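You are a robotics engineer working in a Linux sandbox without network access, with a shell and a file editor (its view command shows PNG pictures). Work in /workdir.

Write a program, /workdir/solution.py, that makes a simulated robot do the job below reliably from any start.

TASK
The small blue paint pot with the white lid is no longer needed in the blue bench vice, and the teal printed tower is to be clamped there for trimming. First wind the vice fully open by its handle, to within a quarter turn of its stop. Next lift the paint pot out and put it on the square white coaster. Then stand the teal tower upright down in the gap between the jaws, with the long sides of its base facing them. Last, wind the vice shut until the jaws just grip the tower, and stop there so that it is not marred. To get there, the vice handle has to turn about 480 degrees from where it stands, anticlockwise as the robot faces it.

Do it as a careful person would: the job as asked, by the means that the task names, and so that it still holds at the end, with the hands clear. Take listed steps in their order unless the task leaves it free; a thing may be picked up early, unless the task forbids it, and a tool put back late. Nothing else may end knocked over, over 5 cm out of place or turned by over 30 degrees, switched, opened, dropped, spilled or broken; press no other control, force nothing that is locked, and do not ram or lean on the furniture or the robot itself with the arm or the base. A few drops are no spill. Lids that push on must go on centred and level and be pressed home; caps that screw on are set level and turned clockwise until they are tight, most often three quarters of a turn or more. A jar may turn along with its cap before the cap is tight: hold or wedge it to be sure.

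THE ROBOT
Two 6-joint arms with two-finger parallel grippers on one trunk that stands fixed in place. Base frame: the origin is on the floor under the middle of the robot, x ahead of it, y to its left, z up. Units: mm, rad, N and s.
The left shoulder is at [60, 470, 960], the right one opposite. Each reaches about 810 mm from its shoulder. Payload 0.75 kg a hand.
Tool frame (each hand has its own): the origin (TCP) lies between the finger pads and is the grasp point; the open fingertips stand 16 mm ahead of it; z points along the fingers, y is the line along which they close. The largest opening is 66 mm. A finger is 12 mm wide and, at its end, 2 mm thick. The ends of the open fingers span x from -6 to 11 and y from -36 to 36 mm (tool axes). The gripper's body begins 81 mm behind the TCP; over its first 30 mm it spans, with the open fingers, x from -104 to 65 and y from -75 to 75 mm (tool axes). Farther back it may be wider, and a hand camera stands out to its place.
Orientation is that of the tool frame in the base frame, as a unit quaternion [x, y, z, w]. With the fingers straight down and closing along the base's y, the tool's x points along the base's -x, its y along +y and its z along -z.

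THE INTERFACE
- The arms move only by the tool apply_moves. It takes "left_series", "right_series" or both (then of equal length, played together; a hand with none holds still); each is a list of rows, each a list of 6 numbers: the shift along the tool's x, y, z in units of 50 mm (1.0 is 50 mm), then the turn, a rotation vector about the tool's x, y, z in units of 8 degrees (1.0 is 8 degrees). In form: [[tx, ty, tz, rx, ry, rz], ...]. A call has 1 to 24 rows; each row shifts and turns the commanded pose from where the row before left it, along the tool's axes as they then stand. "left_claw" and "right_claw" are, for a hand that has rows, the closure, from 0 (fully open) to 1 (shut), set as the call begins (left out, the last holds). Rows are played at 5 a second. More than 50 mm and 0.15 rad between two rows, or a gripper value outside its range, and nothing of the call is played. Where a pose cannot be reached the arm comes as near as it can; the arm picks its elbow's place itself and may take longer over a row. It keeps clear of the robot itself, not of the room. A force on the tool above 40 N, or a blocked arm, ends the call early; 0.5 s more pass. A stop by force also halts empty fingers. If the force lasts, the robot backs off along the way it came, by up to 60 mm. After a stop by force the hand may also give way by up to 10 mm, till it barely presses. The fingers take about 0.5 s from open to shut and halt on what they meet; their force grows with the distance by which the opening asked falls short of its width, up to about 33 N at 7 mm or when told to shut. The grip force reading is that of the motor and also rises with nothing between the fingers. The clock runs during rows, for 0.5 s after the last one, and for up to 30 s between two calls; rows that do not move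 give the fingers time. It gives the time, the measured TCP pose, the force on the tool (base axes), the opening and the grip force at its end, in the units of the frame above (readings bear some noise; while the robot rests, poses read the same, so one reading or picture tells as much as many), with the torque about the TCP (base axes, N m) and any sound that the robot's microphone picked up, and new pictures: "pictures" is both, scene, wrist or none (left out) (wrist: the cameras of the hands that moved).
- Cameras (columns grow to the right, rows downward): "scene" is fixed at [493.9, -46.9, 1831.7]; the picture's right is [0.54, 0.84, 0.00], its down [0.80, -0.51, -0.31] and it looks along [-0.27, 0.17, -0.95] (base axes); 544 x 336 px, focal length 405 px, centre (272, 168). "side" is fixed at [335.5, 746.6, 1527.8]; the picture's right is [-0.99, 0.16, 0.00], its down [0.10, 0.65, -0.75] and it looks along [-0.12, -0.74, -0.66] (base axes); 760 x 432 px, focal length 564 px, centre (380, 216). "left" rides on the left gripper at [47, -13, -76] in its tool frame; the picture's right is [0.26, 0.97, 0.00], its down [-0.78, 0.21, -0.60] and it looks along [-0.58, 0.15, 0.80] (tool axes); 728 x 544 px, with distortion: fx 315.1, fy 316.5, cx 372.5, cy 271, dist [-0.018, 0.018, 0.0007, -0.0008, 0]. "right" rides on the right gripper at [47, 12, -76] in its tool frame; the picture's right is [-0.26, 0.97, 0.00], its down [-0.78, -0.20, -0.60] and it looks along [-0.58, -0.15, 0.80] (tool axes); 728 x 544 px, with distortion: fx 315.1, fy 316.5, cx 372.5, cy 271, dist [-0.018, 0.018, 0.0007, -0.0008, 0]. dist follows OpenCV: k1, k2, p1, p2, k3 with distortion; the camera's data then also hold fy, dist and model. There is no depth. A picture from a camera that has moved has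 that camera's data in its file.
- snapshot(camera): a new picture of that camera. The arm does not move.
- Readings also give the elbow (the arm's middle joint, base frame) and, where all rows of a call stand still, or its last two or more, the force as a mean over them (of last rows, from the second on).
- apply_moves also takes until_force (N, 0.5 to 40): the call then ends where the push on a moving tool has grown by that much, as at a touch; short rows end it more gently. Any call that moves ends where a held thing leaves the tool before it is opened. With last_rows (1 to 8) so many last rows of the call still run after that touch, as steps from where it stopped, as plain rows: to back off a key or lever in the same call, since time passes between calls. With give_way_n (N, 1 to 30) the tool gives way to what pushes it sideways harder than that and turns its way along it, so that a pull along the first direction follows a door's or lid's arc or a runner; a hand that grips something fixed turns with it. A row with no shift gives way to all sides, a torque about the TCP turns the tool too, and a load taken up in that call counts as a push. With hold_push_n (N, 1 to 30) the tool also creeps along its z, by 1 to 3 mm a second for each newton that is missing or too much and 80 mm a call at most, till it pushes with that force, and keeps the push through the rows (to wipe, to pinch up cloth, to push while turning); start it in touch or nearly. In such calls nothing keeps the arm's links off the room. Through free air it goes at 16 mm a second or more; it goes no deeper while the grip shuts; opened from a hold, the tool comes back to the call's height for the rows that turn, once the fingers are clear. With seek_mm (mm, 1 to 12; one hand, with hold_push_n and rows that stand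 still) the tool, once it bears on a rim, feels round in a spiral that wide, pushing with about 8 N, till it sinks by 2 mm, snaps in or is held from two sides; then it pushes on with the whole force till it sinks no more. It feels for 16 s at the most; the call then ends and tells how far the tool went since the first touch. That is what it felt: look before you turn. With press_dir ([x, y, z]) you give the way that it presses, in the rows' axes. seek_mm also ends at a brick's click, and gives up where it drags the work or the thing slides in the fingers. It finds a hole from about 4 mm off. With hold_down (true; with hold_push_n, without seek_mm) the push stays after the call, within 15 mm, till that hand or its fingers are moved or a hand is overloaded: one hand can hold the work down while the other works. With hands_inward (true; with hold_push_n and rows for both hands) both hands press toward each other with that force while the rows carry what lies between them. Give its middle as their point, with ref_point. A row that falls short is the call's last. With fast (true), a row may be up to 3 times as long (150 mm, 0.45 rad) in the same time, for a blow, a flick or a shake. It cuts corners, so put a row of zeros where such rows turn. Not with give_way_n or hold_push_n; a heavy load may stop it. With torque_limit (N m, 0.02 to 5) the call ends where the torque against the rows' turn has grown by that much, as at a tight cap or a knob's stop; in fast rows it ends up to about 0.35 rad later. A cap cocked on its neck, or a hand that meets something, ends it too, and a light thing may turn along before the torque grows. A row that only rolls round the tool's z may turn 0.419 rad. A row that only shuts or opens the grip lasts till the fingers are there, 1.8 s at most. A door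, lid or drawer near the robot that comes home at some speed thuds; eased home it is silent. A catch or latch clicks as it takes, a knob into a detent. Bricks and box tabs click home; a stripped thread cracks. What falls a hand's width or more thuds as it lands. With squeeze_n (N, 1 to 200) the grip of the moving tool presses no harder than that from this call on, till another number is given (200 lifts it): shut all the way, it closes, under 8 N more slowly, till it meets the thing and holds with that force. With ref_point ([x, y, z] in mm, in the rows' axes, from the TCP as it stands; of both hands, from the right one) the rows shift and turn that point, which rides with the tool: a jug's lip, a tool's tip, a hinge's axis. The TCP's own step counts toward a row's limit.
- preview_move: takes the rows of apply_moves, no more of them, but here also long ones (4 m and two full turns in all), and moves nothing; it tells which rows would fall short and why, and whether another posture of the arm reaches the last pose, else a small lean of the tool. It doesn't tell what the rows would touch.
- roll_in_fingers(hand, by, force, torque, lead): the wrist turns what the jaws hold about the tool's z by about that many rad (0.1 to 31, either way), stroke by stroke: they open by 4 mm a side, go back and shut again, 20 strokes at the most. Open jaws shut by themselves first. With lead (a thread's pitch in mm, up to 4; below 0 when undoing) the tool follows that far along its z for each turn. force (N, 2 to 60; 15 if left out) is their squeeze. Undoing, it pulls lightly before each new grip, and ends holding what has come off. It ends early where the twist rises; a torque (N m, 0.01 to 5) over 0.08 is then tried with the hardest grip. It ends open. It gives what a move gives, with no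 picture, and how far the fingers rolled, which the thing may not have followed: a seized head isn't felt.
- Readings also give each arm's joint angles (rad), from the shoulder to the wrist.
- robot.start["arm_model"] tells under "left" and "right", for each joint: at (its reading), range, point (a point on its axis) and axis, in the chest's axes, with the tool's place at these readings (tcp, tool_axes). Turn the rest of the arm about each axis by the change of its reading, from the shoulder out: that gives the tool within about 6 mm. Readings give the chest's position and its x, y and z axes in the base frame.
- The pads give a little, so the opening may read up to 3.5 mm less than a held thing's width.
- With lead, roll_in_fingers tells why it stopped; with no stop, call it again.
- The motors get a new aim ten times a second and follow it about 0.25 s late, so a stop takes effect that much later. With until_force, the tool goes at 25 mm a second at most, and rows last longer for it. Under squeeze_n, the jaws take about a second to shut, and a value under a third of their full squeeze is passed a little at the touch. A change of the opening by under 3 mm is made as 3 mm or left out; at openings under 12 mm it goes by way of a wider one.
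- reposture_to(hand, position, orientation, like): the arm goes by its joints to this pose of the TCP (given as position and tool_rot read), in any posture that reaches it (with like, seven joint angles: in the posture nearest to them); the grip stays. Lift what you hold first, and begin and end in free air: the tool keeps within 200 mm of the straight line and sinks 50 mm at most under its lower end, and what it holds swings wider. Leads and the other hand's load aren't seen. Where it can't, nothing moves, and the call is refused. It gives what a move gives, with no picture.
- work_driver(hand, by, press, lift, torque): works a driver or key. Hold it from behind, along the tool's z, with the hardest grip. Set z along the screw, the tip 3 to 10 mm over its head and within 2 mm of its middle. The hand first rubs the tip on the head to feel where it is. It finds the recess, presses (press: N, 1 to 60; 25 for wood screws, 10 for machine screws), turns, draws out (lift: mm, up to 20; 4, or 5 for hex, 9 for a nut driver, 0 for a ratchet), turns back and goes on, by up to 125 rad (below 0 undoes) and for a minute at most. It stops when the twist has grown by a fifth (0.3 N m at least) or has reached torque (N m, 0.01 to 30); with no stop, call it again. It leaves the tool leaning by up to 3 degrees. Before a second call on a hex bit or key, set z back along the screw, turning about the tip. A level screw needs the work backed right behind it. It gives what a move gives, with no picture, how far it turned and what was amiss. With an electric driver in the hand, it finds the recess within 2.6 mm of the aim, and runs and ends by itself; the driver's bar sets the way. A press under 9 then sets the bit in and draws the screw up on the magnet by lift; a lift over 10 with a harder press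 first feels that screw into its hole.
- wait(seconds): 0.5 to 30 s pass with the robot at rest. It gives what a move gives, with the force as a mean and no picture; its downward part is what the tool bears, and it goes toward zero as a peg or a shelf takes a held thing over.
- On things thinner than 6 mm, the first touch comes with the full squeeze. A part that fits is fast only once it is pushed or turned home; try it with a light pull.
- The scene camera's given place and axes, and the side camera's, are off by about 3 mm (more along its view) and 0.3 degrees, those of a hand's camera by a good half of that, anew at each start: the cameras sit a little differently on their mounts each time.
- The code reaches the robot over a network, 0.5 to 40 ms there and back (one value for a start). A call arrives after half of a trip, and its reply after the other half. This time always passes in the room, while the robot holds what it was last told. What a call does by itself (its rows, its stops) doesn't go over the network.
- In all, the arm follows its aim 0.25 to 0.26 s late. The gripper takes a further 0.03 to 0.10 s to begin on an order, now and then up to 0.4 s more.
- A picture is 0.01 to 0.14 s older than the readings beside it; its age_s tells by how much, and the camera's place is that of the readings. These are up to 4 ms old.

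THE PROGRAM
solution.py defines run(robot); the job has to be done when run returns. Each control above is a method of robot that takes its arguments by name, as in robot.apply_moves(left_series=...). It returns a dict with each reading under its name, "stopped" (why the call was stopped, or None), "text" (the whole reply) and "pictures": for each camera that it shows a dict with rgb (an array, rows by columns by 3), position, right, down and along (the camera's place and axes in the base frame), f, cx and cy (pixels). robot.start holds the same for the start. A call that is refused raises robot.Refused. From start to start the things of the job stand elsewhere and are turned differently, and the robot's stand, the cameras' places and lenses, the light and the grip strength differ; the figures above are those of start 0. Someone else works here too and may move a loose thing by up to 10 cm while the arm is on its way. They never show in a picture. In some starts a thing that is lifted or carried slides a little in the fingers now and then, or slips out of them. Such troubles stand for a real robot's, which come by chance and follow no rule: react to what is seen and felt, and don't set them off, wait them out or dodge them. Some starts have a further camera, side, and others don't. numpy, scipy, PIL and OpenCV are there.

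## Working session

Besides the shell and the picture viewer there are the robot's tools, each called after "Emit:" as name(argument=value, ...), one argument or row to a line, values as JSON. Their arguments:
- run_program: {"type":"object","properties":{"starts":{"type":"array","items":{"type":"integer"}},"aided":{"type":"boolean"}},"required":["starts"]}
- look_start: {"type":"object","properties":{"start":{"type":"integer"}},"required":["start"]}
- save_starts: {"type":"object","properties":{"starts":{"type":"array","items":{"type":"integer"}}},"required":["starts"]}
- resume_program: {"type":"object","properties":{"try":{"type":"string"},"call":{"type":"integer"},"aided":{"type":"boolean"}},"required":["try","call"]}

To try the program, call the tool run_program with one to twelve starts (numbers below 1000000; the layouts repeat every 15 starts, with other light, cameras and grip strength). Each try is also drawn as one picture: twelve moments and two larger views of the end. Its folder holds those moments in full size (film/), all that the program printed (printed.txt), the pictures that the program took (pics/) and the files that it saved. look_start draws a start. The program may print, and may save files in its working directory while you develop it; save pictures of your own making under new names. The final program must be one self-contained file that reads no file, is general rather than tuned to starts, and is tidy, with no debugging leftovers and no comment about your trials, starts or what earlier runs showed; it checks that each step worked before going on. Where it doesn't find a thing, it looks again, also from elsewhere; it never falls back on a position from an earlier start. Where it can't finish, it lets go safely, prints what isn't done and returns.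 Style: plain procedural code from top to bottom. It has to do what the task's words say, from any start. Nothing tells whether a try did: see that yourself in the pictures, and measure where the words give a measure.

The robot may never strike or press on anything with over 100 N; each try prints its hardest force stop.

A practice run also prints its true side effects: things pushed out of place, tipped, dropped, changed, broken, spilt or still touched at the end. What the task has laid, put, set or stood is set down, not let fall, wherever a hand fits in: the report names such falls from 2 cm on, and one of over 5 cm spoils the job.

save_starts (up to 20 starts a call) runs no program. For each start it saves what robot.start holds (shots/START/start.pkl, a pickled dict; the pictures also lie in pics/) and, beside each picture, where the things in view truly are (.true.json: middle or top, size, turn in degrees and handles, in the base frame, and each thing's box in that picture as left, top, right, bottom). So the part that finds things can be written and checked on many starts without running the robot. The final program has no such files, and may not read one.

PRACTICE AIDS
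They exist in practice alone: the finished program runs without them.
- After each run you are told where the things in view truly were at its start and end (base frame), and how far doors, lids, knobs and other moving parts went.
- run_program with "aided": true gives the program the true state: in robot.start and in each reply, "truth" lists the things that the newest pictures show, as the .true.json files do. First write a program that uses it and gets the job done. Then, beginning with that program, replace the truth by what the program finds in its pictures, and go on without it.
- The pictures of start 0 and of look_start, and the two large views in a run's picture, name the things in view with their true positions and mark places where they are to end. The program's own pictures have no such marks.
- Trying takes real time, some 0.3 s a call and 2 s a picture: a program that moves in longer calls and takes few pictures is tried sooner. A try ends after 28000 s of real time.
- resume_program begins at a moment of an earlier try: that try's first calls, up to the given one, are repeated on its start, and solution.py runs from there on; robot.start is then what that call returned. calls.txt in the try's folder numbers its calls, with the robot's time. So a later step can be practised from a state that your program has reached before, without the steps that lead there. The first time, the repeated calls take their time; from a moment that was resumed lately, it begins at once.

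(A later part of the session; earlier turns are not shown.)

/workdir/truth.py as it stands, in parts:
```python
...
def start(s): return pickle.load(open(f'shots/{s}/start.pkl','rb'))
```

View /workdir/v/scenes.png

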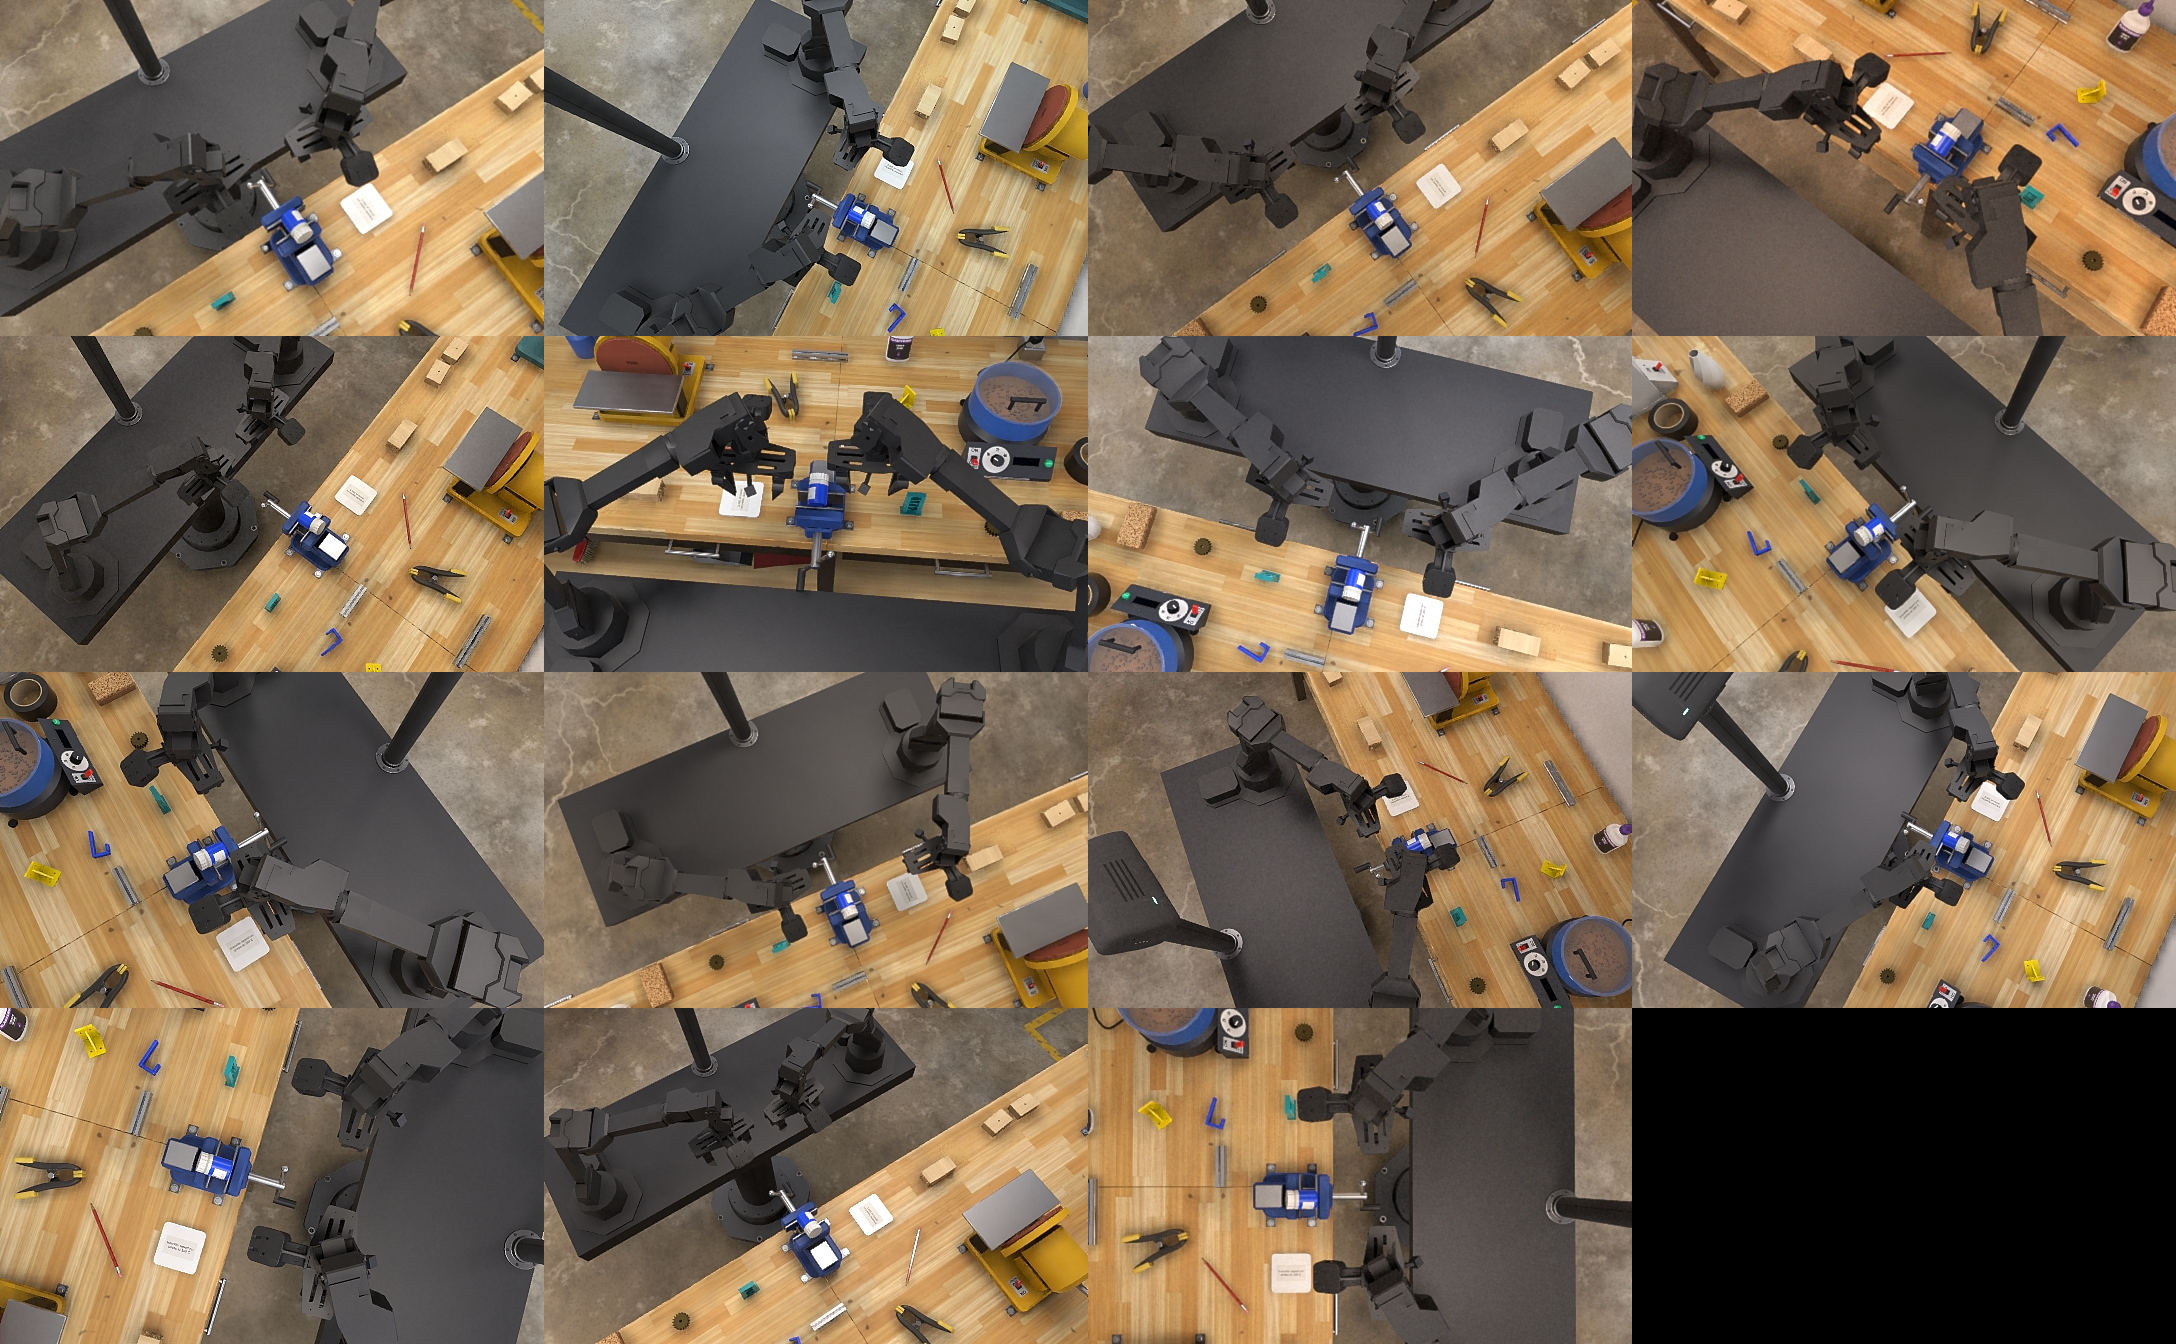

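```bash
cd /workdir; mkdir -p dev; cat > dev/base.py <<'E'
import numpy as np, cv2, pickle
from scipy.spatial.transform import Rotation as Rot
np.set_printoptions(precision=1,suppress=True,linewidth=200)
R0=np.array([[-1,0,0],[0,1,0],[0,0,-1.]])
def rz(a): return Rot.from_euler('z',a,degrees=True).as_matrix()
def ry(a): return Rot.from_euler('y',a,degrees=True).as_matrix()
def rx(a): return Rot.from_euler('x',a,degrees=True).as_matrix()
def ori(tilt,yaw=0,roll=0): return rz(yaw)@ry(-tilt)@R0@rz(roll)
S={}
LOG=[]
def meas(h,r=None):
    r=r or S['r']
    return np.array(r[h+'_position'],float),Rot.from_quat(r[h+'_tool_rot']).as_matrix()
def init(robot):
    S['robot']=robot;S['r']=robot.start
    for h in('left','right'): S[h]=meas(h)
    LOG.append(('start',robot.start))
def rows(h,way,step=40,turn=7.5):
    p,R=S[h];out=[]
    for p1,R1 in way:
        p1=np.array(p1,float);w=Rot.from_matrix(R.T@R1).as_rotvec()
        n=max(1,int(np.ceil(max(np.linalg.norm(p1-p)/step,np.degrees(np.linalg.norm(w))/turn))))
        d=(p1-p)/n
        for i in range(n):
            out.append(list(R.T@d/50)+list(np.degrees(w/n)/8));p=p+d;R=R@Rot.from_rotvec(w/n).as_matrix()
    S[h]=(p,R)
    return [[float(v) for v in r] for r in out]
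def show(h,tag=''):
    r=S['r'];p,R=meas(h)
    print(tag,h,'t=%.1f'%r['clock'],'p',p,'err',p-S[h][0],'rot',np.degrees(Rot.from_matrix(R@S[h][1].T).as_rotvec()),'F',np.array(r[h+'_force']),'w',r[h+'_gripper_width'],r[h+'_finger_force'],r['stopped'] or '')
def go(h,way,tag='',step=40,turn=7.5,still=0,pictures=None,claw=None,**k):
    rr=rows(h,way,step,turn)+[[0.]*6]*still
    if claw is not None:k[h+'_claw']=claw
    while rr:
        kk=dict(k)
        if len(rr)<=24 and pictures: kk['pictures']=pictures
        S['r']=S['robot'].apply_moves(**{h+'_series':rr[:24]},**kk);rr=rr[24:]
        if S['r']['stopped']:break
    show(h,tag);LOG.append((tag,S['r']))
    return S['r']
def snap(c,tag=''):
    r=S['robot'].snapshot(camera=c);LOG.append((tag,r));return r
def dump(): pickle.dump(LOG,open('log.pkl','wb'))
def TR(r,name):
    for t in r.get('truth') or []:
        if name in t['name']: return t
E
cat > dev/e1.py <<'E'
def run(robot):
    init(robot)
    print(robot.start['truth'] if isinstance(robot.start['truth'],dict) else type(robot.start['truth']))
    P=np.array([288.,70,918])
    go('right',[([250,-300,1150],ori(0))],'away')
    print(S['r']['text'])
    for i in range(3): go('right',[],'still',still=2)
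    go('left',[(P+[-40,0,200],ori(0))],'v1',pictures='both',still=1)
    print(S['r']['text']); print(S['r'].keys())
    go('left',[(P+[-90,30,130],ori(20,-15))],'v2',pictures='wrist',still=1)
    go('left',[(P+[-130,30,60],ori(45,-15))],'v3',pictures='wrist',still=1)
    go('left',[(P+[-90,80,150],ori(10,-30))],'',still=1)
    go('left',[(P+[50,130,110],ori(20,-90))],'v4',pictures='wrist',still=1)
    go('left',[(P+[-20,130,60],ori(35,-90))],'v5',pictures='wrist',still=1)
    go('left',[(P+[50,100,190],ori(-10,-90))],'',still=1)
    go('left',[(P+[90,0,170],ori(-30,-90))],'v6',pictures='wrist',still=1)
    go('left',[(P+[90,0,170],ori(-30,0))],'v7',pictures='wrist',still=1)
    go('left',[(P+[50,190,120],ori(-10,0))],'v8',pictures='wrist',still=1)
    go('right',[(P+[60,-210,110],ori(0,0))],'r1',pictures='wrist',still=1)
    go('right',[(P+[60,-210,50],ori(20,0))],'r2',pictures='wrist',still=1)
    go('right',[(P+[60,-240,110],ori(10,45)),(P+[140,-280,70],ori(10,90))],'r3',pictures='wrist',still=1)
    go('right',[(P+[80,-120,110],ori(20,90))],'r4',pictures='wrist',still=1)
    r=snap('side');print(r.keys(), r['text'])
    dump()
E
cat dev/base.py dev/e1.py > solution.py
```

```text
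(no output)
```

Emit:
run_program(
  starts=[0],
  aided=true,
)

```text
start 0: the program ran to its end; ended at 29 s after 19 calls; force stops 0; side effects: none; picture: runs/002_start0/film.png
truly, at the start (base frame, mm): vice handle middle [268.0, 76.0, 907.0], turned to 480.0 degrees (shut 0.0, open 2400.0); settled paint pot middle [390.0, 75.0, 994.0], turned -179.0 degrees; blank coaster middle [430.0, 260.0, 863.0], turned 180.0 degrees; stringy test tower middle [430.0, -140.0, 899.0], turned -90.0 degrees; bench vice jaw gap top [375.0, 70.0, 928.0], turned -90.0 degrees; vice jaw middle [369.0, 70.0, 928.0], slid to 8.0 (shut 0.0, open 40.0); pencil middle [590.0, 290.0, 864.0], turned -50.0 degrees; extrusion offcut middle [600.0, 0.0, 870.0], turned 180.0 degrees; tarnished brass gear middle [400.0, -330.0, 867.0], turned 180.0 degrees; rough wood offcut middle [430.0, 500.0, 877.0], turned 180.0 degrees; polishing tumbler power switch middle [548.0, -285.0, 910.0], turned to -0.0 degrees (shut 0.0, open 44.0); wall hook middle [609.0, -130.0, 868.0], turned -106.0 degrees
truly, at the end (base frame, mm): vice handle middle [268.0, 76.0, 907.0], turned to 480.0 degrees (shut 0.0, open 2400.0); settled paint pot middle [390.0, 75.0, 994.0], turned -179.0 degrees; blank coaster middle [430.0, 260.0, 863.0], turned 180.0 degrees; stringy test tower middle [430.0, -140.0, 899.0], turned -90.0 degrees; bench vice jaw gap top [375.0, 70.0, 928.0], turned -90.0 degrees; vice jaw middle [369.0, 70.0, 928.0], slid to 8.0 (shut 0.0, open 40.0); pencil middle [590.0, 290.0, 864.0], turned -50.0 degrees; extrusion offcut middle [600.0, 0.0, 870.0], turned 180.0 degrees; wall hook middle [609.0, -130.0, 868.0], turned -106.0 degrees; polishing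 tumbler power switch middle [548.0, -285.0, 910.0], turned to -0.0 degrees (shut 0.0, open 44.0); tarnished brass gear middle [400.0, -330.0, 867.0], turned 180.0 degrees; spring clamp middle [756.0, 169.0, 873.0], turned -160.0 degrees; polishing tumbler timer dial middle [555.0, -338.0, 911.0], turned to 0.0 degrees (shut 0.0, open 120.0); rough wood offcut middle [430.0, 500.0, 877.0], turned 180.0 degrees; drill bench second drawer middle [492.0, 382.0, 746.0], slid to 0.0 (shut 0.0, open 340.0); printed bracket middle [750.0, -120.0, 885.0], turned -143.0 degrees
truly, parts that move: vice handle turns from 0 (shut) to 2400 (open) degrees: 480 at the start, 480 to 480 on the way, 480 at the end; vice jaw slides from 0 (shut) to 40 (open) mm: 8 at the start, 8 to 8 on the way, 8 at the end; polishing tumbler power switch turns from 0 (shut) to 44 (open) degrees: -0 at the start, -0 to -0 on the way, -0 at the end; polishing tumbler timer dial turns from 0 (shut) to 120 (open) degrees: 0 at the start, 0 to 0 on the way, 0 at the end; polishing tumbler start button slides from 0 (shut) to 4 (open) mm: -0 at the start, -0 to -0 on the way, -0 at the end; drill bench second drawer slides from 0 (shut) to 340 (open) mm: 0 at the start, 0 to 0 on the way, 0 at the end; drill bench third drawer slides from 0 (shut) to 340 (open) mm: 0 at the start, 0 to 0 on the way, 0 at the end; polishing tumbler lid turns from 0 (shut) to 100 (open) degrees: -0 at the start, -0 to -0 on the way, -0 at the end
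eft_elbow: [126.0, 328.0, 1223.0]
right_position: [252.5, -301.1, 1149.9]
right_tool_rot: [0.0, 1.0, 0.003, -0.001]
right_force: [6.9, 8.0, 5.8]
right_ft_torque: [0.14, -0.28, -0.08]
right_gripper_width: 66.0
right_finger_force: 0.0
right_joint angles: [0.716, -0.3, 0.0, 1.583, 0.005, 1.859, 0.717]
right_elbow: [36.2, -491.0, 1264.1]
left joints allow a turn about the tool's z of: [4.189, -1.92]
chest position: [0.0, 0.2, 959.8]
chest axes: [[1.0, 0.0, 0.0], [0.0, 1.0, 0.0], [0.0, 0.0, 1.0]]
dict_keys(['stopped', 'text', 'clock', 'left_position', 'left_tool_rot', 'left_force', 'left_ft_torque', 'left_gripper_width', 'left_finger_force', 'left_joint angles', 'left_elbow', 'right_position', 'right_tool_rot', 'right_force', 'right_ft_torque', 'right_gripper_width', 'right_finger_force', 'right_joint angles', 'right_elbow', "left joints allow a turn about the tool's z of", 'chest position', 'chest axes', 'truth', 'pictures'])
v2 left t=7.9 p [ 200.2   97.8 1040.9] err [ 2.2 -2.2 -7.1] rot [1.  0.  0.1] F [  4.  -17.6   6.3] w 66.0 0.0 
v3 left t=9.4 p [158.8  99.9 985.2] err [ 0.8 -0.1  7.2] rot [-0.5 -0.3  0.4] F [ 0.  -2.6  6.2] w 66.0 0.1 
 left t=11.3 p [ 198.4  153.1 1064.3] err [ 0.4  3.1 -3.7] rot [ 0.7 -0.4  0.3] F [-2.5  6.7 -9.1] w 66.0 0.1 
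v4 left t=13.9 p [ 336.2  201.9 1030.8] err [-1.8  1.9  2.8] rot [ 0.  -0.2  0.3] F [-12.3   7.7  -7.3] w 66.0 0.1 
v5 left t=15.2 p [269.4 201.7 975.1] err [ 1.4  1.7 -2.9] rot [ 0.5  0.6 -0. ] F [12.8 -7.8  1.9] w 66.0 0.0 
 left t=17.4 p [ 334.4  169.9 1111.3] err [-3.6 -0.1  3.3] rot [-0.1 -0.   0.2] F [-13.5  17.7 -14.3] w 66.0 0.0 
v6 left t=18.6 p [ 351.8  136.8 1106.3] err [-26.2  66.8  18.3] rot [-13.3  -0.1   0.1] F [-18.5  24.6 -17.2] w 66.0 0.0 
v7 left t=19.4 p [ 351.2  135.7 1105.8] err [-26.8  65.7  17.8] rot [-10.4 -11.  -88.6] F [-8.1 10.7 -6.6] w 66.0 0.0 
v8 left t=20.7 p [ 463.2  156.6 1071.1] err [ 125.2 -103.4   33.1] rot [ -4.3  -4.6 -88.4] F [-7.   4.9 -1.3] w 66.0 0.1 
r1 right t=22.6 p [ 348.  -146.  1031.7] err [ 0.  -6.   3.7] rot [0.3 0.  0.1] F [-10.6 -14.   -4.5] w 66.0 0.1 
r2 right t=24.0 p [ 350.2 -139.8  959.6] err [ 2.2  0.2 -8.4] rot [-0.7  0.9 -0.1] F [11.6 15.3  0.2] w 66.0 0.1 
r3 right t=27.3 p [ 423.6 -210.2  991.7] err [-4.4 -0.2  3.7] rot [ 0.8 -0.1 -0. ] F [-13.8  -7.7  -3.2] w 66.0 0.0 
r4 right t=29.1 p [ 367.4  -52.9 1033.1] err [-0.6 -2.9  5.1] rot [ 0.3 -0.1  0.1] F [-14.  -15.4  -7.3] w 66.0 0.1 
dict_keys(['stopped', 'text', 'taken', 'truth', 'pictures']) taken
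```

```bash
cd /workdir; ls runs/002_start0 runs/002_start0/pics; cat runs/002_start0/calls.txt | cut -c1-250; grep -v '^left_\|^right_\|^chest' runs/002_start0/printed.txt | head -30; python3 -c "
import pickle
L=pickle.load(open('runs/002_start0/log.pkl','rb'))
for t,r in L:
    if t in('v6','v7','v8'): print(t,r['text'][:700])
"
```

```text
runs/002_start0:
calls.txt
film
film.png
log.pkl
pics
printed.txt
solution.py

runs/002_start0/pics:
000_left.json
000_left.png
000_right.json
000_right.png
000_scene.json
000_scene.png
000_side.json
000_side.png
005_left.json
005_left.png
005_scene.json
005_scene.png
006_left.json
006_left.png
007_left.json
007_left.png
010_left.json
010_left.png
011_left.json
011_left.png
014_left.json
014_left.png
015_left.json
015_left.png
016_left.json
016_left.png
017_right.json
017_right.png
019_right.json
019_right.png
020_right.json
020_right.png
021_right.json
021_right.png
023_side.json
023_side.png
1 2.2 s apply_moves
2 3.1 s apply_moves
3 4.0 s apply_moves
4 5.0 s apply_moves
5 6.3 s apply_moves
6 7.9 s apply_moves
7 9.4 s apply_moves
8 11.3 s apply_moves
9 13.9 s apply_moves
10 15.2 s apply_moves
11 17.4 s apply_moves
12 18.6 s apply_moves
13 19.4 s apply_moves
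14 20.7 s apply_moves
15 22.6 s apply_moves
16 24.0 s apply_moves
17 27.3 s apply_moves
18 29.1 s apply_moves
19 29.1 s snapshot
<class 'list'>
away right t=2.2 p [ 253.2 -299.4 1150. ] err [3.2 0.6 0. ] rot [0.3 0.  0. ] F [8.8 7.6 7.5] w 66.0 0.1 
clock: 2.2
right joints allow a turn about the tool's z of: [2.269, -3.665]
still right t=3.1 p [ 252.8 -300.6 1150.1] err [ 2.8 -0.6  0.1] rot [ 0.3  0.1 -0. ] F [ 8.8 10.3  7.2] w 66.0 0.1 
still right t=4.0 p [ 252.7 -300.8 1150. ] err [ 2.7 -0.8  0. ] rot [ 0.3  0.1 -0. ] F [8.1 8.1 6.5] w 66.0 0.0 
still right t=5.0 p [ 252.6 -300.9 1150. ] err [ 2.6 -0.9  0. ] rot [ 0.3  0.1 -0. ] F [8.4 7.8 6.2] w 66.0 0.0 
v1 left t=6.3 p [ 245.6   71.  1120.5] err [-2.4  1.   2.5] rot [ 0.1 -0.2 -0.1] F [ -8.4  22.1 -16.1] w 66.0 0.2 
clock: 6.3
left joints allow a turn about the tool's z of: [4.189, -1.92]
dict_keys(['stopped', 'text', 'clock', 'left_position', 'left_tool_rot', 'left_force', 'left_ft_torque', 'left_gripper_width', 'left_finger_force', 'left_joint angles', 'left_elbow', 'right_position', 'right_tool_rot', 'right_force', 'right_ft_torque', 'right_gripper_width', 'right_finger_force', 'right_joint angles', 'right_elbow', "left joints allow a turn about the tool's z of", 'chest position', 'chest axes', 'truth', 'pictures'])
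v2 left t=7.9 p [ 200.2   97.8 1040.9] err [ 2.2 -2.2 -7.1] rot [1.  0.  0.1] F [  4.  -17.6   6.3] w 66.0 0.0 
v3 left t=9.4 p [158.8  99.9 985.2] err [ 0.8 -0.1  7.2] rot [-0.5 -0.3  0.4] F [ 0.  -2.6  6.2] w 66.0 0.1 
 left t=11.3 p [ 198.4  153.1 1064.3] err [ 0.4  3.1 -3.7] rot [ 0.7 -0.4  0.3] F [-2.5  6.7 -9.1] w 66.0 0.1 
v4 left t=13.9 p [ 336.2  201.9 1030.8] err [-1.8  1.9  2.8] rot [ 0.  -0.2  0.3] F [-12.3   7.7  -7.3] w 66.0 0.1 
v5 left t=15.2 p [269.4 201.7 975.1] err [ 1.4  1.7 -2.9] rot [ 0.5  0.6 -0. ] F [12.8 -7.8  1.9] w 66.0 0.0 
 left t=17.4 p [ 334.4  169.9 1111.3] err [-3.6 -0.1  3.3] rot [-0.1 -0.   0.2] F [-13.5  17.7 -14.3] w 66.0 0.0 
v6 left t=18.6 p [ 351.8  136.8 1106.3] err [-26.2  66.8  18.3] rot [-13.3  -0.1   0.1] F [-18.5  24.6 -17.2] w 66.0 0.0 
v7 left t=19.4 p [ 351.2  135.7 1105.8] err [-26.8  65.7  17.8] rot [-10.4 -11.  -88.6] F [-8.1 10.7 -6.6] w 66.0 0.0 
v8 left t=20.7 p [ 463.2  156.6 1071.1] err [ 125.2 -103.4   33.1] rot [ -4.3  -4.6 -88.4] F [-7.   4.9 -1.3] w 66.0 0.1 
r1 right t=22.6 p [ 348.  -146.  1031.7] err [ 0.  -6.   3.7] rot [0.3 0.  0.1] F [-10.6 -14.   -4.5] w 66.0 0.1 
r2 right t=24.0 p [ 350.2 -139.8  959.6] err [ 2.2  0.2 -8.4] rot [-0.7  0.9 -0.1] F [11.6 15.3  0.2] w 66.0 0.1 
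r3 right t=27.3 p [ 423.6 -210.2  991.7] err [-4.4 -0.2  3.7] rot [ 0.8 -0.1 -0. ] F [-13.8  -7.7  -3.2] w 66.0 0.0 
r4 right t=29.1 p [ 367.4  -52.9 1033.1] err [-0.6 -2.9  5.1] rot [ 0.3 -0.1  0.1] F [-14.  -15.4  -7.3] w 66.0 0.1 
dict_keys(['stopped', 'text', 'taken', 'truth', 'pictures']) taken
v6 clock: 18.6
left_position: [351.8, 136.8, 1106.3]
left_tool_rot: [0.699, 0.7, 0.103, -0.102]
left_force: [-18.5, 24.6, -17.2]
left_ft_torque: [-0.33, -0.14, -0.05]
left_gripper_width: 66.0
left_finger_force: 0.0
left_joint angles: [0.929, 0.564, 0.0, 0.609, -0.213, 2.192, -0.745]
left_elbow: [186.0, 301.1, 1182.1]
left hand out of reach, approached as far as the arm can: row 2 (row 2: joint 5 at its end (1 is at the shoulder); short by 34.0 mm and 0.105 rad)
right_position: [251.5, -302.2, 1149.7]
right_tool_rot: [0.001, 1.0, 0.002, -0.002]
right_force: [5.0, 5.2, 2.3]
right_ft_torque: [0.02, -0.08, -0.06]
right_gripper_width: 66.0
right_finger_force: 0.0
right_joint angles: [0.716, -0.304, 
v7 clock: 19.4
left_position: [351.2, 135.7, 1105.8]
left_tool_rot: [0.694, 0.706, 0.101, -0.1]
left_force: [-8.1, 10.7, -6.6]
left_ft_torque: [-0.23, -0.3, -0.07]
left_gripper_width: 66.0
left_finger_force: 0.0
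left_joint angles: [0.93, 0.565, 0.0, 0.607, -0.208, 2.192, -0.726]
left_elbow: [186.2, 301.1, 1181.0]
left hand out of reach, approached as far as the arm can: row 1 (row 1: joint 5 at its end (1 is at the shoulder); short by 1.0 mm and 0.105 rad)
right_position: [251.5, -302.3, 1149.8]
right_tool_rot: [0.001, 1.0, 0.002, -0.002]
right_force: [4.3, 5.3, 2.6]
right_ft_torque: [0.0, -0.1, -0.04]
right_gripper_width: 66.0
right_finger_force: 0.1
right_joint angles: [0.716, -0.304, 0.0, 1.
v8 clock: 20.7
left_position: [463.2, 156.6, 1071.1]
left_tool_rot: [0.697, 0.716, 0.027, -0.026]
left_force: [-7.0, 4.9, -1.3]
left_ft_torque: [-0.12, -0.36, 0.05]
left_gripper_width: 66.0
left_finger_force: 0.1
left_joint angles: [0.684, 0.815, 0.0, 0.241, -0.07, 2.133, -0.895]
left_elbow: [260.9, 306.1, 1123.0]
left hand out of reach, approached as far as the arm can: row 4 (row 4: the arm is stretched; short by 12.0 mm and 0.017 rad)
right_position: [251.4, -302.3, 1149.8]
right_tool_rot: [0.001, 1.0, 0.002, -0.002]
right_force: [3.8, 4.5, 2.3]
right_ft_torque: [-0.01, -0.02, -0.04]
right_gripper_width: 66.0
right_finger_force: 0.0
right_joint angles: [0.716, -0.305, 0.0, 1.587, 0.007, 1.86
```

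```bash
cd /workdir; cat > mont.py <<'E'
import sys,cv2,numpy as np
out,cols,sc=sys.argv[1],int(sys.argv[2]),float(sys.argv[3])
ims=[cv2.imread(f) for f in sys.argv[4:]]
H=max(i.shape[0] for i in ims);W=max(i.shape[1] for i in ims)
o=[]
for f,i in zip(sys.argv[4:],ims):
    c=np.zeros((H,W,3),np.uint8);c[:i.shape[0],:i.shape[1]]=i
    c=cv2.resize(c,None,fx=sc,fy=sc,interpolation=cv2.INTER_AREA if sc<1 else cv2.INTER_CUBIC)
    cv2.putText(c,'/'.join(f.split('/')[-3:]).replace('pics/','')[-30:],(3,14),0,.45,(0,255,255),1);o.append(c)
while len(o)%cols:o.append(o[0]*0)
cv2.imwrite(out,np.vstack([np.hstack(o[i:i+cols]) for i in range(0,len(o),cols)]))
E
P=runs/002_start0/pics; python3 mont.py v/m.png 3 0.9 $P/005_left.png $P/006_left.png $P/007_left.png $P/010_left.png $P/011_left.png $P/014_left.png $P/017_right.png $P/019_right.png $P/021_right.png
```

```text
(no output)
```

View /workdir/v/m.png

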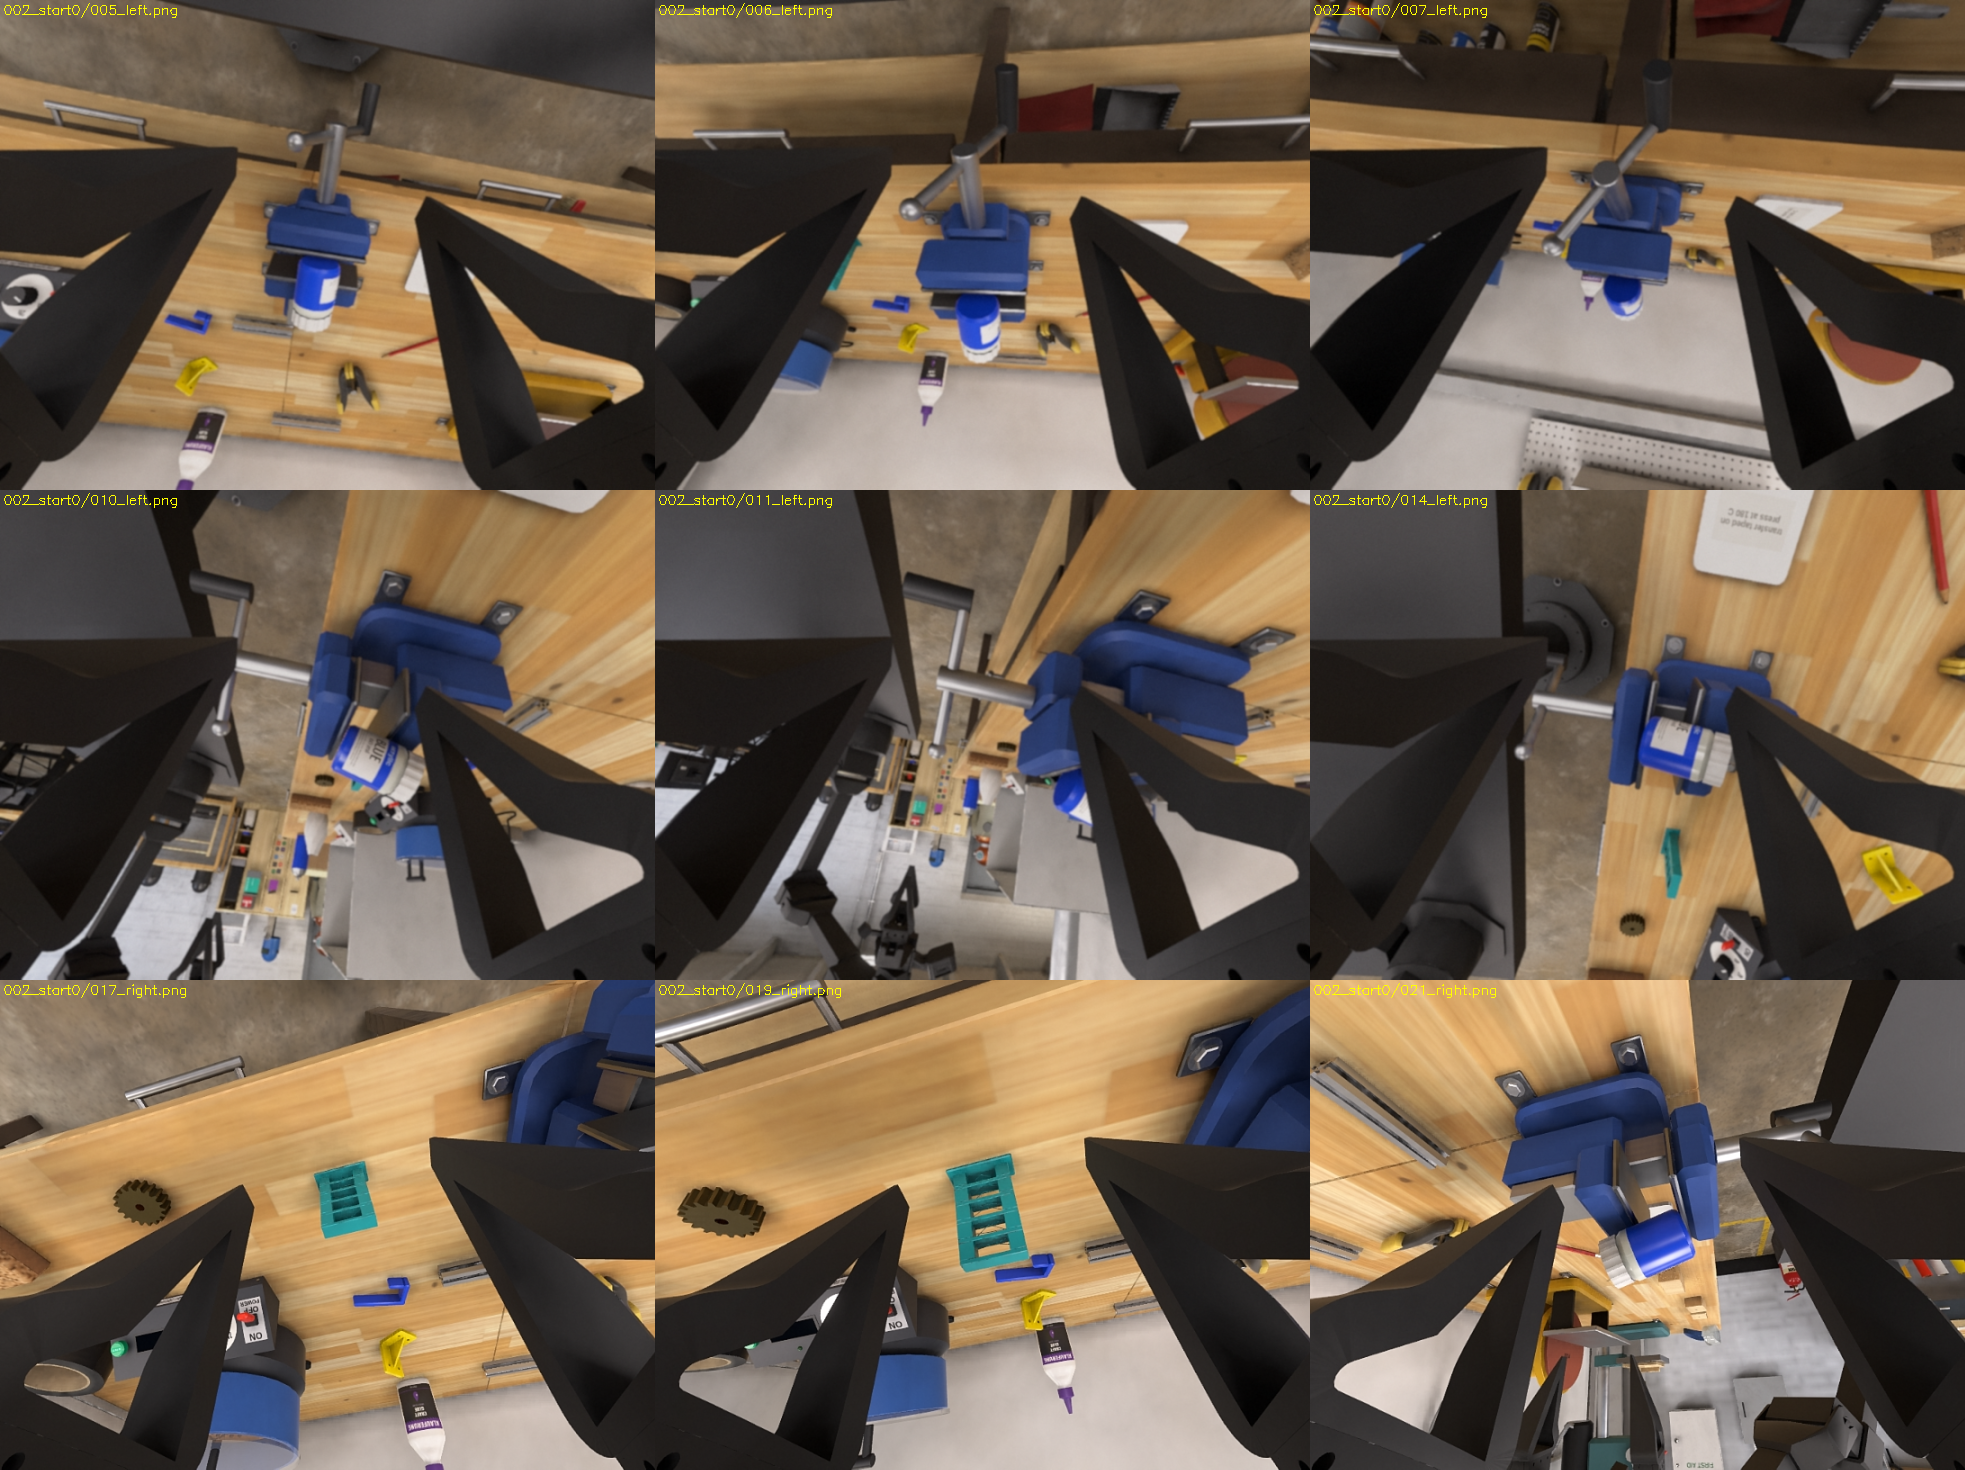

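```bash
cd /workdir; cat > dev/e2.py <<'E'
def run(robot):
    init(robot)
    H=TR(robot.start,'handle');P=np.array(H['pivot']);K=np.array(H['handles'][0])
    h='left';o='right'
    go(o,[(P+[20,-260,200],ori(10,30))],'away')
    go(o,[(P+[70,-170,130],ori(10,90))],'watch',pictures='wrist')
    R=ori(55)
    go(h,[(K+[-50,0,150],ori(30))],'pre0')
    go(h,[(K+[-4,0,0]-R[:,2]*50,R)],'pre',pictures='both',still=1,claw=0.3)
    go(h,[(K+[-4,0,0],R)],'in',pictures='both',step=10,still=1)
    snap('side')
    go(h,[],'grip',still=5,claw=1,squeeze_n=15,pictures='wrist')
    a0=np.degrees(np.arctan2(K[2]-P[2],K[1]-P[1]))
    def at(a): return np.array([K[0]-4+(a-a0)/60,P[1]+60*np.cos(np.radians(a)),P[2]+60*np.sin(np.radians(a))])
    a=a0
    for i in range(17):
        way=[(at(a-10*j),R) for j in(1,2,3)];a-=30
        r=go(h,way,'a%.0f'%(a-a0+480),pictures='wrist' if i%2==1 or i>14 else None)
        p=meas(h)[0]-P
        t=TR(r,'handle');pot=TR(r,'pot')
        print('     meas ang %.1f r %.1f'%(np.degrees(np.arctan2(p[2],p[1])),np.hypot(p[1],p[2])),t and t['now'],pot and (pot['centre'],pot['tilt'],pot['yaw']))
        if i%4==3: snap('right')
        if r['stopped']:break
    snap('side');snap('right')
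    dump()
E
cat dev/base.py dev/e2.py > solution.py
```

```text
(no output)
```

Emit:
run_program(
  starts=[0],
  aided=true,
)

```text
start 0: the program ran to its end; ended at 19 s after 15 calls; force stops 1, the hardest at 40 N; side effects: vice screw is still touched; picture: runs/003_start0/film.png
truly, at the start (base frame, mm): vice handle middle [268.0, 76.0, 907.0], turned to 480.0 degrees (shut 0.0, open 2400.0); settled paint pot middle [390.0, 75.0, 994.0], turned -179.0 degrees; blank coaster middle [430.0, 260.0, 863.0], turned 180.0 degrees; stringy test tower middle [430.0, -140.0, 899.0], turned -90.0 degrees; bench vice jaw gap top [375.0, 70.0, 928.0], turned -90.0 degrees; vice jaw middle [369.0, 70.0, 928.0], slid to 8.0 (shut 0.0, open 40.0); pencil middle [590.0, 290.0, 864.0], turned -50.0 degrees; extrusion offcut middle [600.0, 0.0, 870.0], turned 180.0 degrees; tarnished brass gear middle [400.0, -330.0, 867.0], turned 180.0 degrees; rough wood offcut middle [430.0, 500.0, 877.0], turned 180.0 degrees; polishing tumbler power switch middle [548.0, -285.0, 910.0], turned to -0.0 degrees (shut 0.0, open 44.0); wall hook middle [609.0, -130.0, 868.0], turned -106.0 degrees
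truly, at the end (base frame, mm): vice handle middle [266.0, 59.0, 910.0], turned to 396.5 degrees (shut 0.0, open 2400.0); settled paint pot middle [390.0, 75.0, 994.0], turned -178.0 degrees; blank coaster middle [430.0, 260.0, 863.0], turned 180.0 degrees; stringy test tower middle [430.0, -140.0, 899.0], turned -90.0 degrees; bench vice jaw gap top [375.0, 70.0, 928.0], turned -90.0 degrees; vice jaw middle [367.0, 70.0, 928.0], slid to 6.6 (shut 0.0, open 40.0); tarnished brass gear middle [400.0, -330.0, 867.0], turned 180.0 degrees; polishing tumbler power switch middle [548.0, -285.0, 910.0], turned to -0.0 degrees (shut 0.0, open 44.0); extrusion offcut middle [600.0, 0.0, 870.0], turned 180.0 degrees; wall hook middle [609.0, -130.0, 868.0], turned -106.0 degrees; polishing tumbler timer dial middle [555.0, -338.0, 911.0], turned to 0.0 degrees (shut 0.0, open 120.0); drill bench third drawer middle [491.0, -283.0, 746.0], slid to 0.0 (shut 0.0, open 340.0); polishing tumbler lid middle [686.0, -370.0, 1006.0], turned to -0.0 degrees (shut 0.0, open 100.0); printed bracket middle [750.0, -120.0, 885.0], turned -143.0 degrees; polishing tumbler start button middle [559.0, -459.0, 907.0], slid to -0.0 (shut 0.0, open 4.0); polishing tumbler middle [664.0, -370.0, 930.0], turned -90.0 degrees
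truly, parts that move: vice handle turns from 0 (shut) to 2400 (open) degrees: 480 at the start, 396.5 to 495.2 on the way, 396.5 at the end; vice jaw slides from 0 (shut) to 40 (open) mm: 8 at the start, 6.6 to 8.3 on the way, 6.6 at the end; polishing tumbler power switch turns from 0 (shut) to 44 (open) degrees: -0 at the start, -0 to -0 on the way, -0 at the end; polishing tumbler timer dial turns from 0 (shut) to 120 (open) degrees: 0 at the start, 0 to 0 on the way, 0 at the end; drill bench third drawer slides from 0 (shut) to 340 (open) mm: 0 at the start, 0 to 0 on the way, 0 at the end; polishing tumbler start button slides from 0 (shut) to 4 (open) mm: -0 at the start, -0 to -0 on the way, -0 at the end; polishing tumbler lid turns from 0 (shut) to 100 (open) degrees: -0 at the start, -0 to -0 on the way, -0 at the end; drill bench second drawer slides from 0 (shut) to 340 (open) mm: 0 at the start, 0 to 0 on the way, 0 at the end
away right t=1.7 p [ 307.  -189.3 1111.3] err [-1.   0.7 -6.7] rot [-0.7  1.  -0.3] F [ 9.4 11.1  7.5] w 66.0 0.1 
watch right t=3.9 p [ 355.4 -102.5 1052.3] err [-2.6 -2.5  4.3] rot [ 0.6 -0.1 -0.3] F [-12.7 -11.8  -8.3] w 66.0 0.1 
pre0 left t=5.5 p [ 182.5  101.1 1023.4] err [-0.5  1.1  7.4] rot [-0.6 -0.3  0.3] F [ 0.5 -3.4  6.8] w 66.0 0.1 
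pre left t=7.0 p [188.7  98.5 900.6] err [ 0.7 -1.5  5.9] rot [-0.7 -0.2  0.1] F [ 1.  -5.2  5. ] w 46.0 0.0 
in left t=8.8 p [229.1  97.9 872.1] err [ 0.1 -2.1  6.1] rot [-0.7 -0.4  0. ] F [-2.2 -4.5  4.7] w 46.0 0.0 
grip left t=12.2 p [229.7  97.3 872.2] err [ 0.7 -2.7  6.2] rot [-0.5 -0.5 -0.3] F [0.3 3.5 5. ] w 13.5 14.3 
a450 left t=13.3 p [228.9  76.3 855. ] err [ 0.4  6.3 -3. ] rot [0.4 0.2 1. ] F [-1.1 21.1  0.5] w 13.0 12.0 
     meas ang -84.3 r 63.3 470.2 ([390.0, 75.0, 994.0], 71, -178.0)
a420 left t=14.5 p [228.2  47.3 856.8] err [ 0.2  7.3 -9.2] rot [1.  0.7 0.6] F [ 0.6 18.6 -4.6] w 14.0 15.6 
     meas ang -110.4 r 65.3 441.7 ([390.0, 75.0, 994.0], 71, -178.0)
a390 left t=16.1 p [227.4  19.5 876.5] err [ -0.1   1.5 -11.5] rot [ 0.8  0.7 -0.1] F [  5.1   9.7 -10.8] w 15.6 16.5 
     meas ang -140.6 r 65.4 411.8 ([390.0, 75.0, 994.0], 71, -178.0)
a360 left t=17.8 p [227.    8.9 891.3] err [  0.   -1.1 -26.7] rot [ 2.2  0.3 -1.3] F [  8.  -18.2 -21.8] w 17.4 16.9 
     meas ang -156.4 r 66.7 396.6 ([390.0, 75.0, 994.0], 71, -178.0)
a330 left t=18.9 p [226.2   8.7 893.3] err [ -0.3  -9.3 -54.7] rot [ 4.2  0.  -2.6] F [ 0.4 -0.3 -0.8] w 17.7 16.5 stopped in row 3 (left hand): the force on the tool passed its limit at 40 N (the readings are from after the stop); the commanded pose is now the measured one
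     meas ang -158.1 r 66.1 396.5 ([390.0, 75.0, 994.0], 71, -178.0)
```

```bash
cd /workdir; P=runs/003_start0/pics; ls $P/*.png; python3 mont.py v/m.png 3 0.9 $(ls $P/*_left.png | tail -n +2) $(ls $P/*_side.png | tail -n 2) $(ls $P/*_right.png | tail -n 1)
```

```text
runs/003_start0/pics/000_left.png
runs/003_start0/pics/000_right.png
runs/003_start0/pics/000_scene.png
runs/003_start0/pics/000_side.png
runs/003_start0/pics/002_right.png
runs/003_start0/pics/005_left.png
runs/003_start0/pics/005_scene.png
runs/003_start0/pics/006_left.png
runs/003_start0/pics/006_scene.png
runs/003_start0/pics/007_side.png
runs/003_start0/pics/008_left.png
runs/003_start0/pics/010_left.png
runs/003_start0/pics/013_left.png
runs/003_start0/pics/014_right.png
runs/003_start0/pics/016_side.png
runs/003_start0/pics/017_right.png
```

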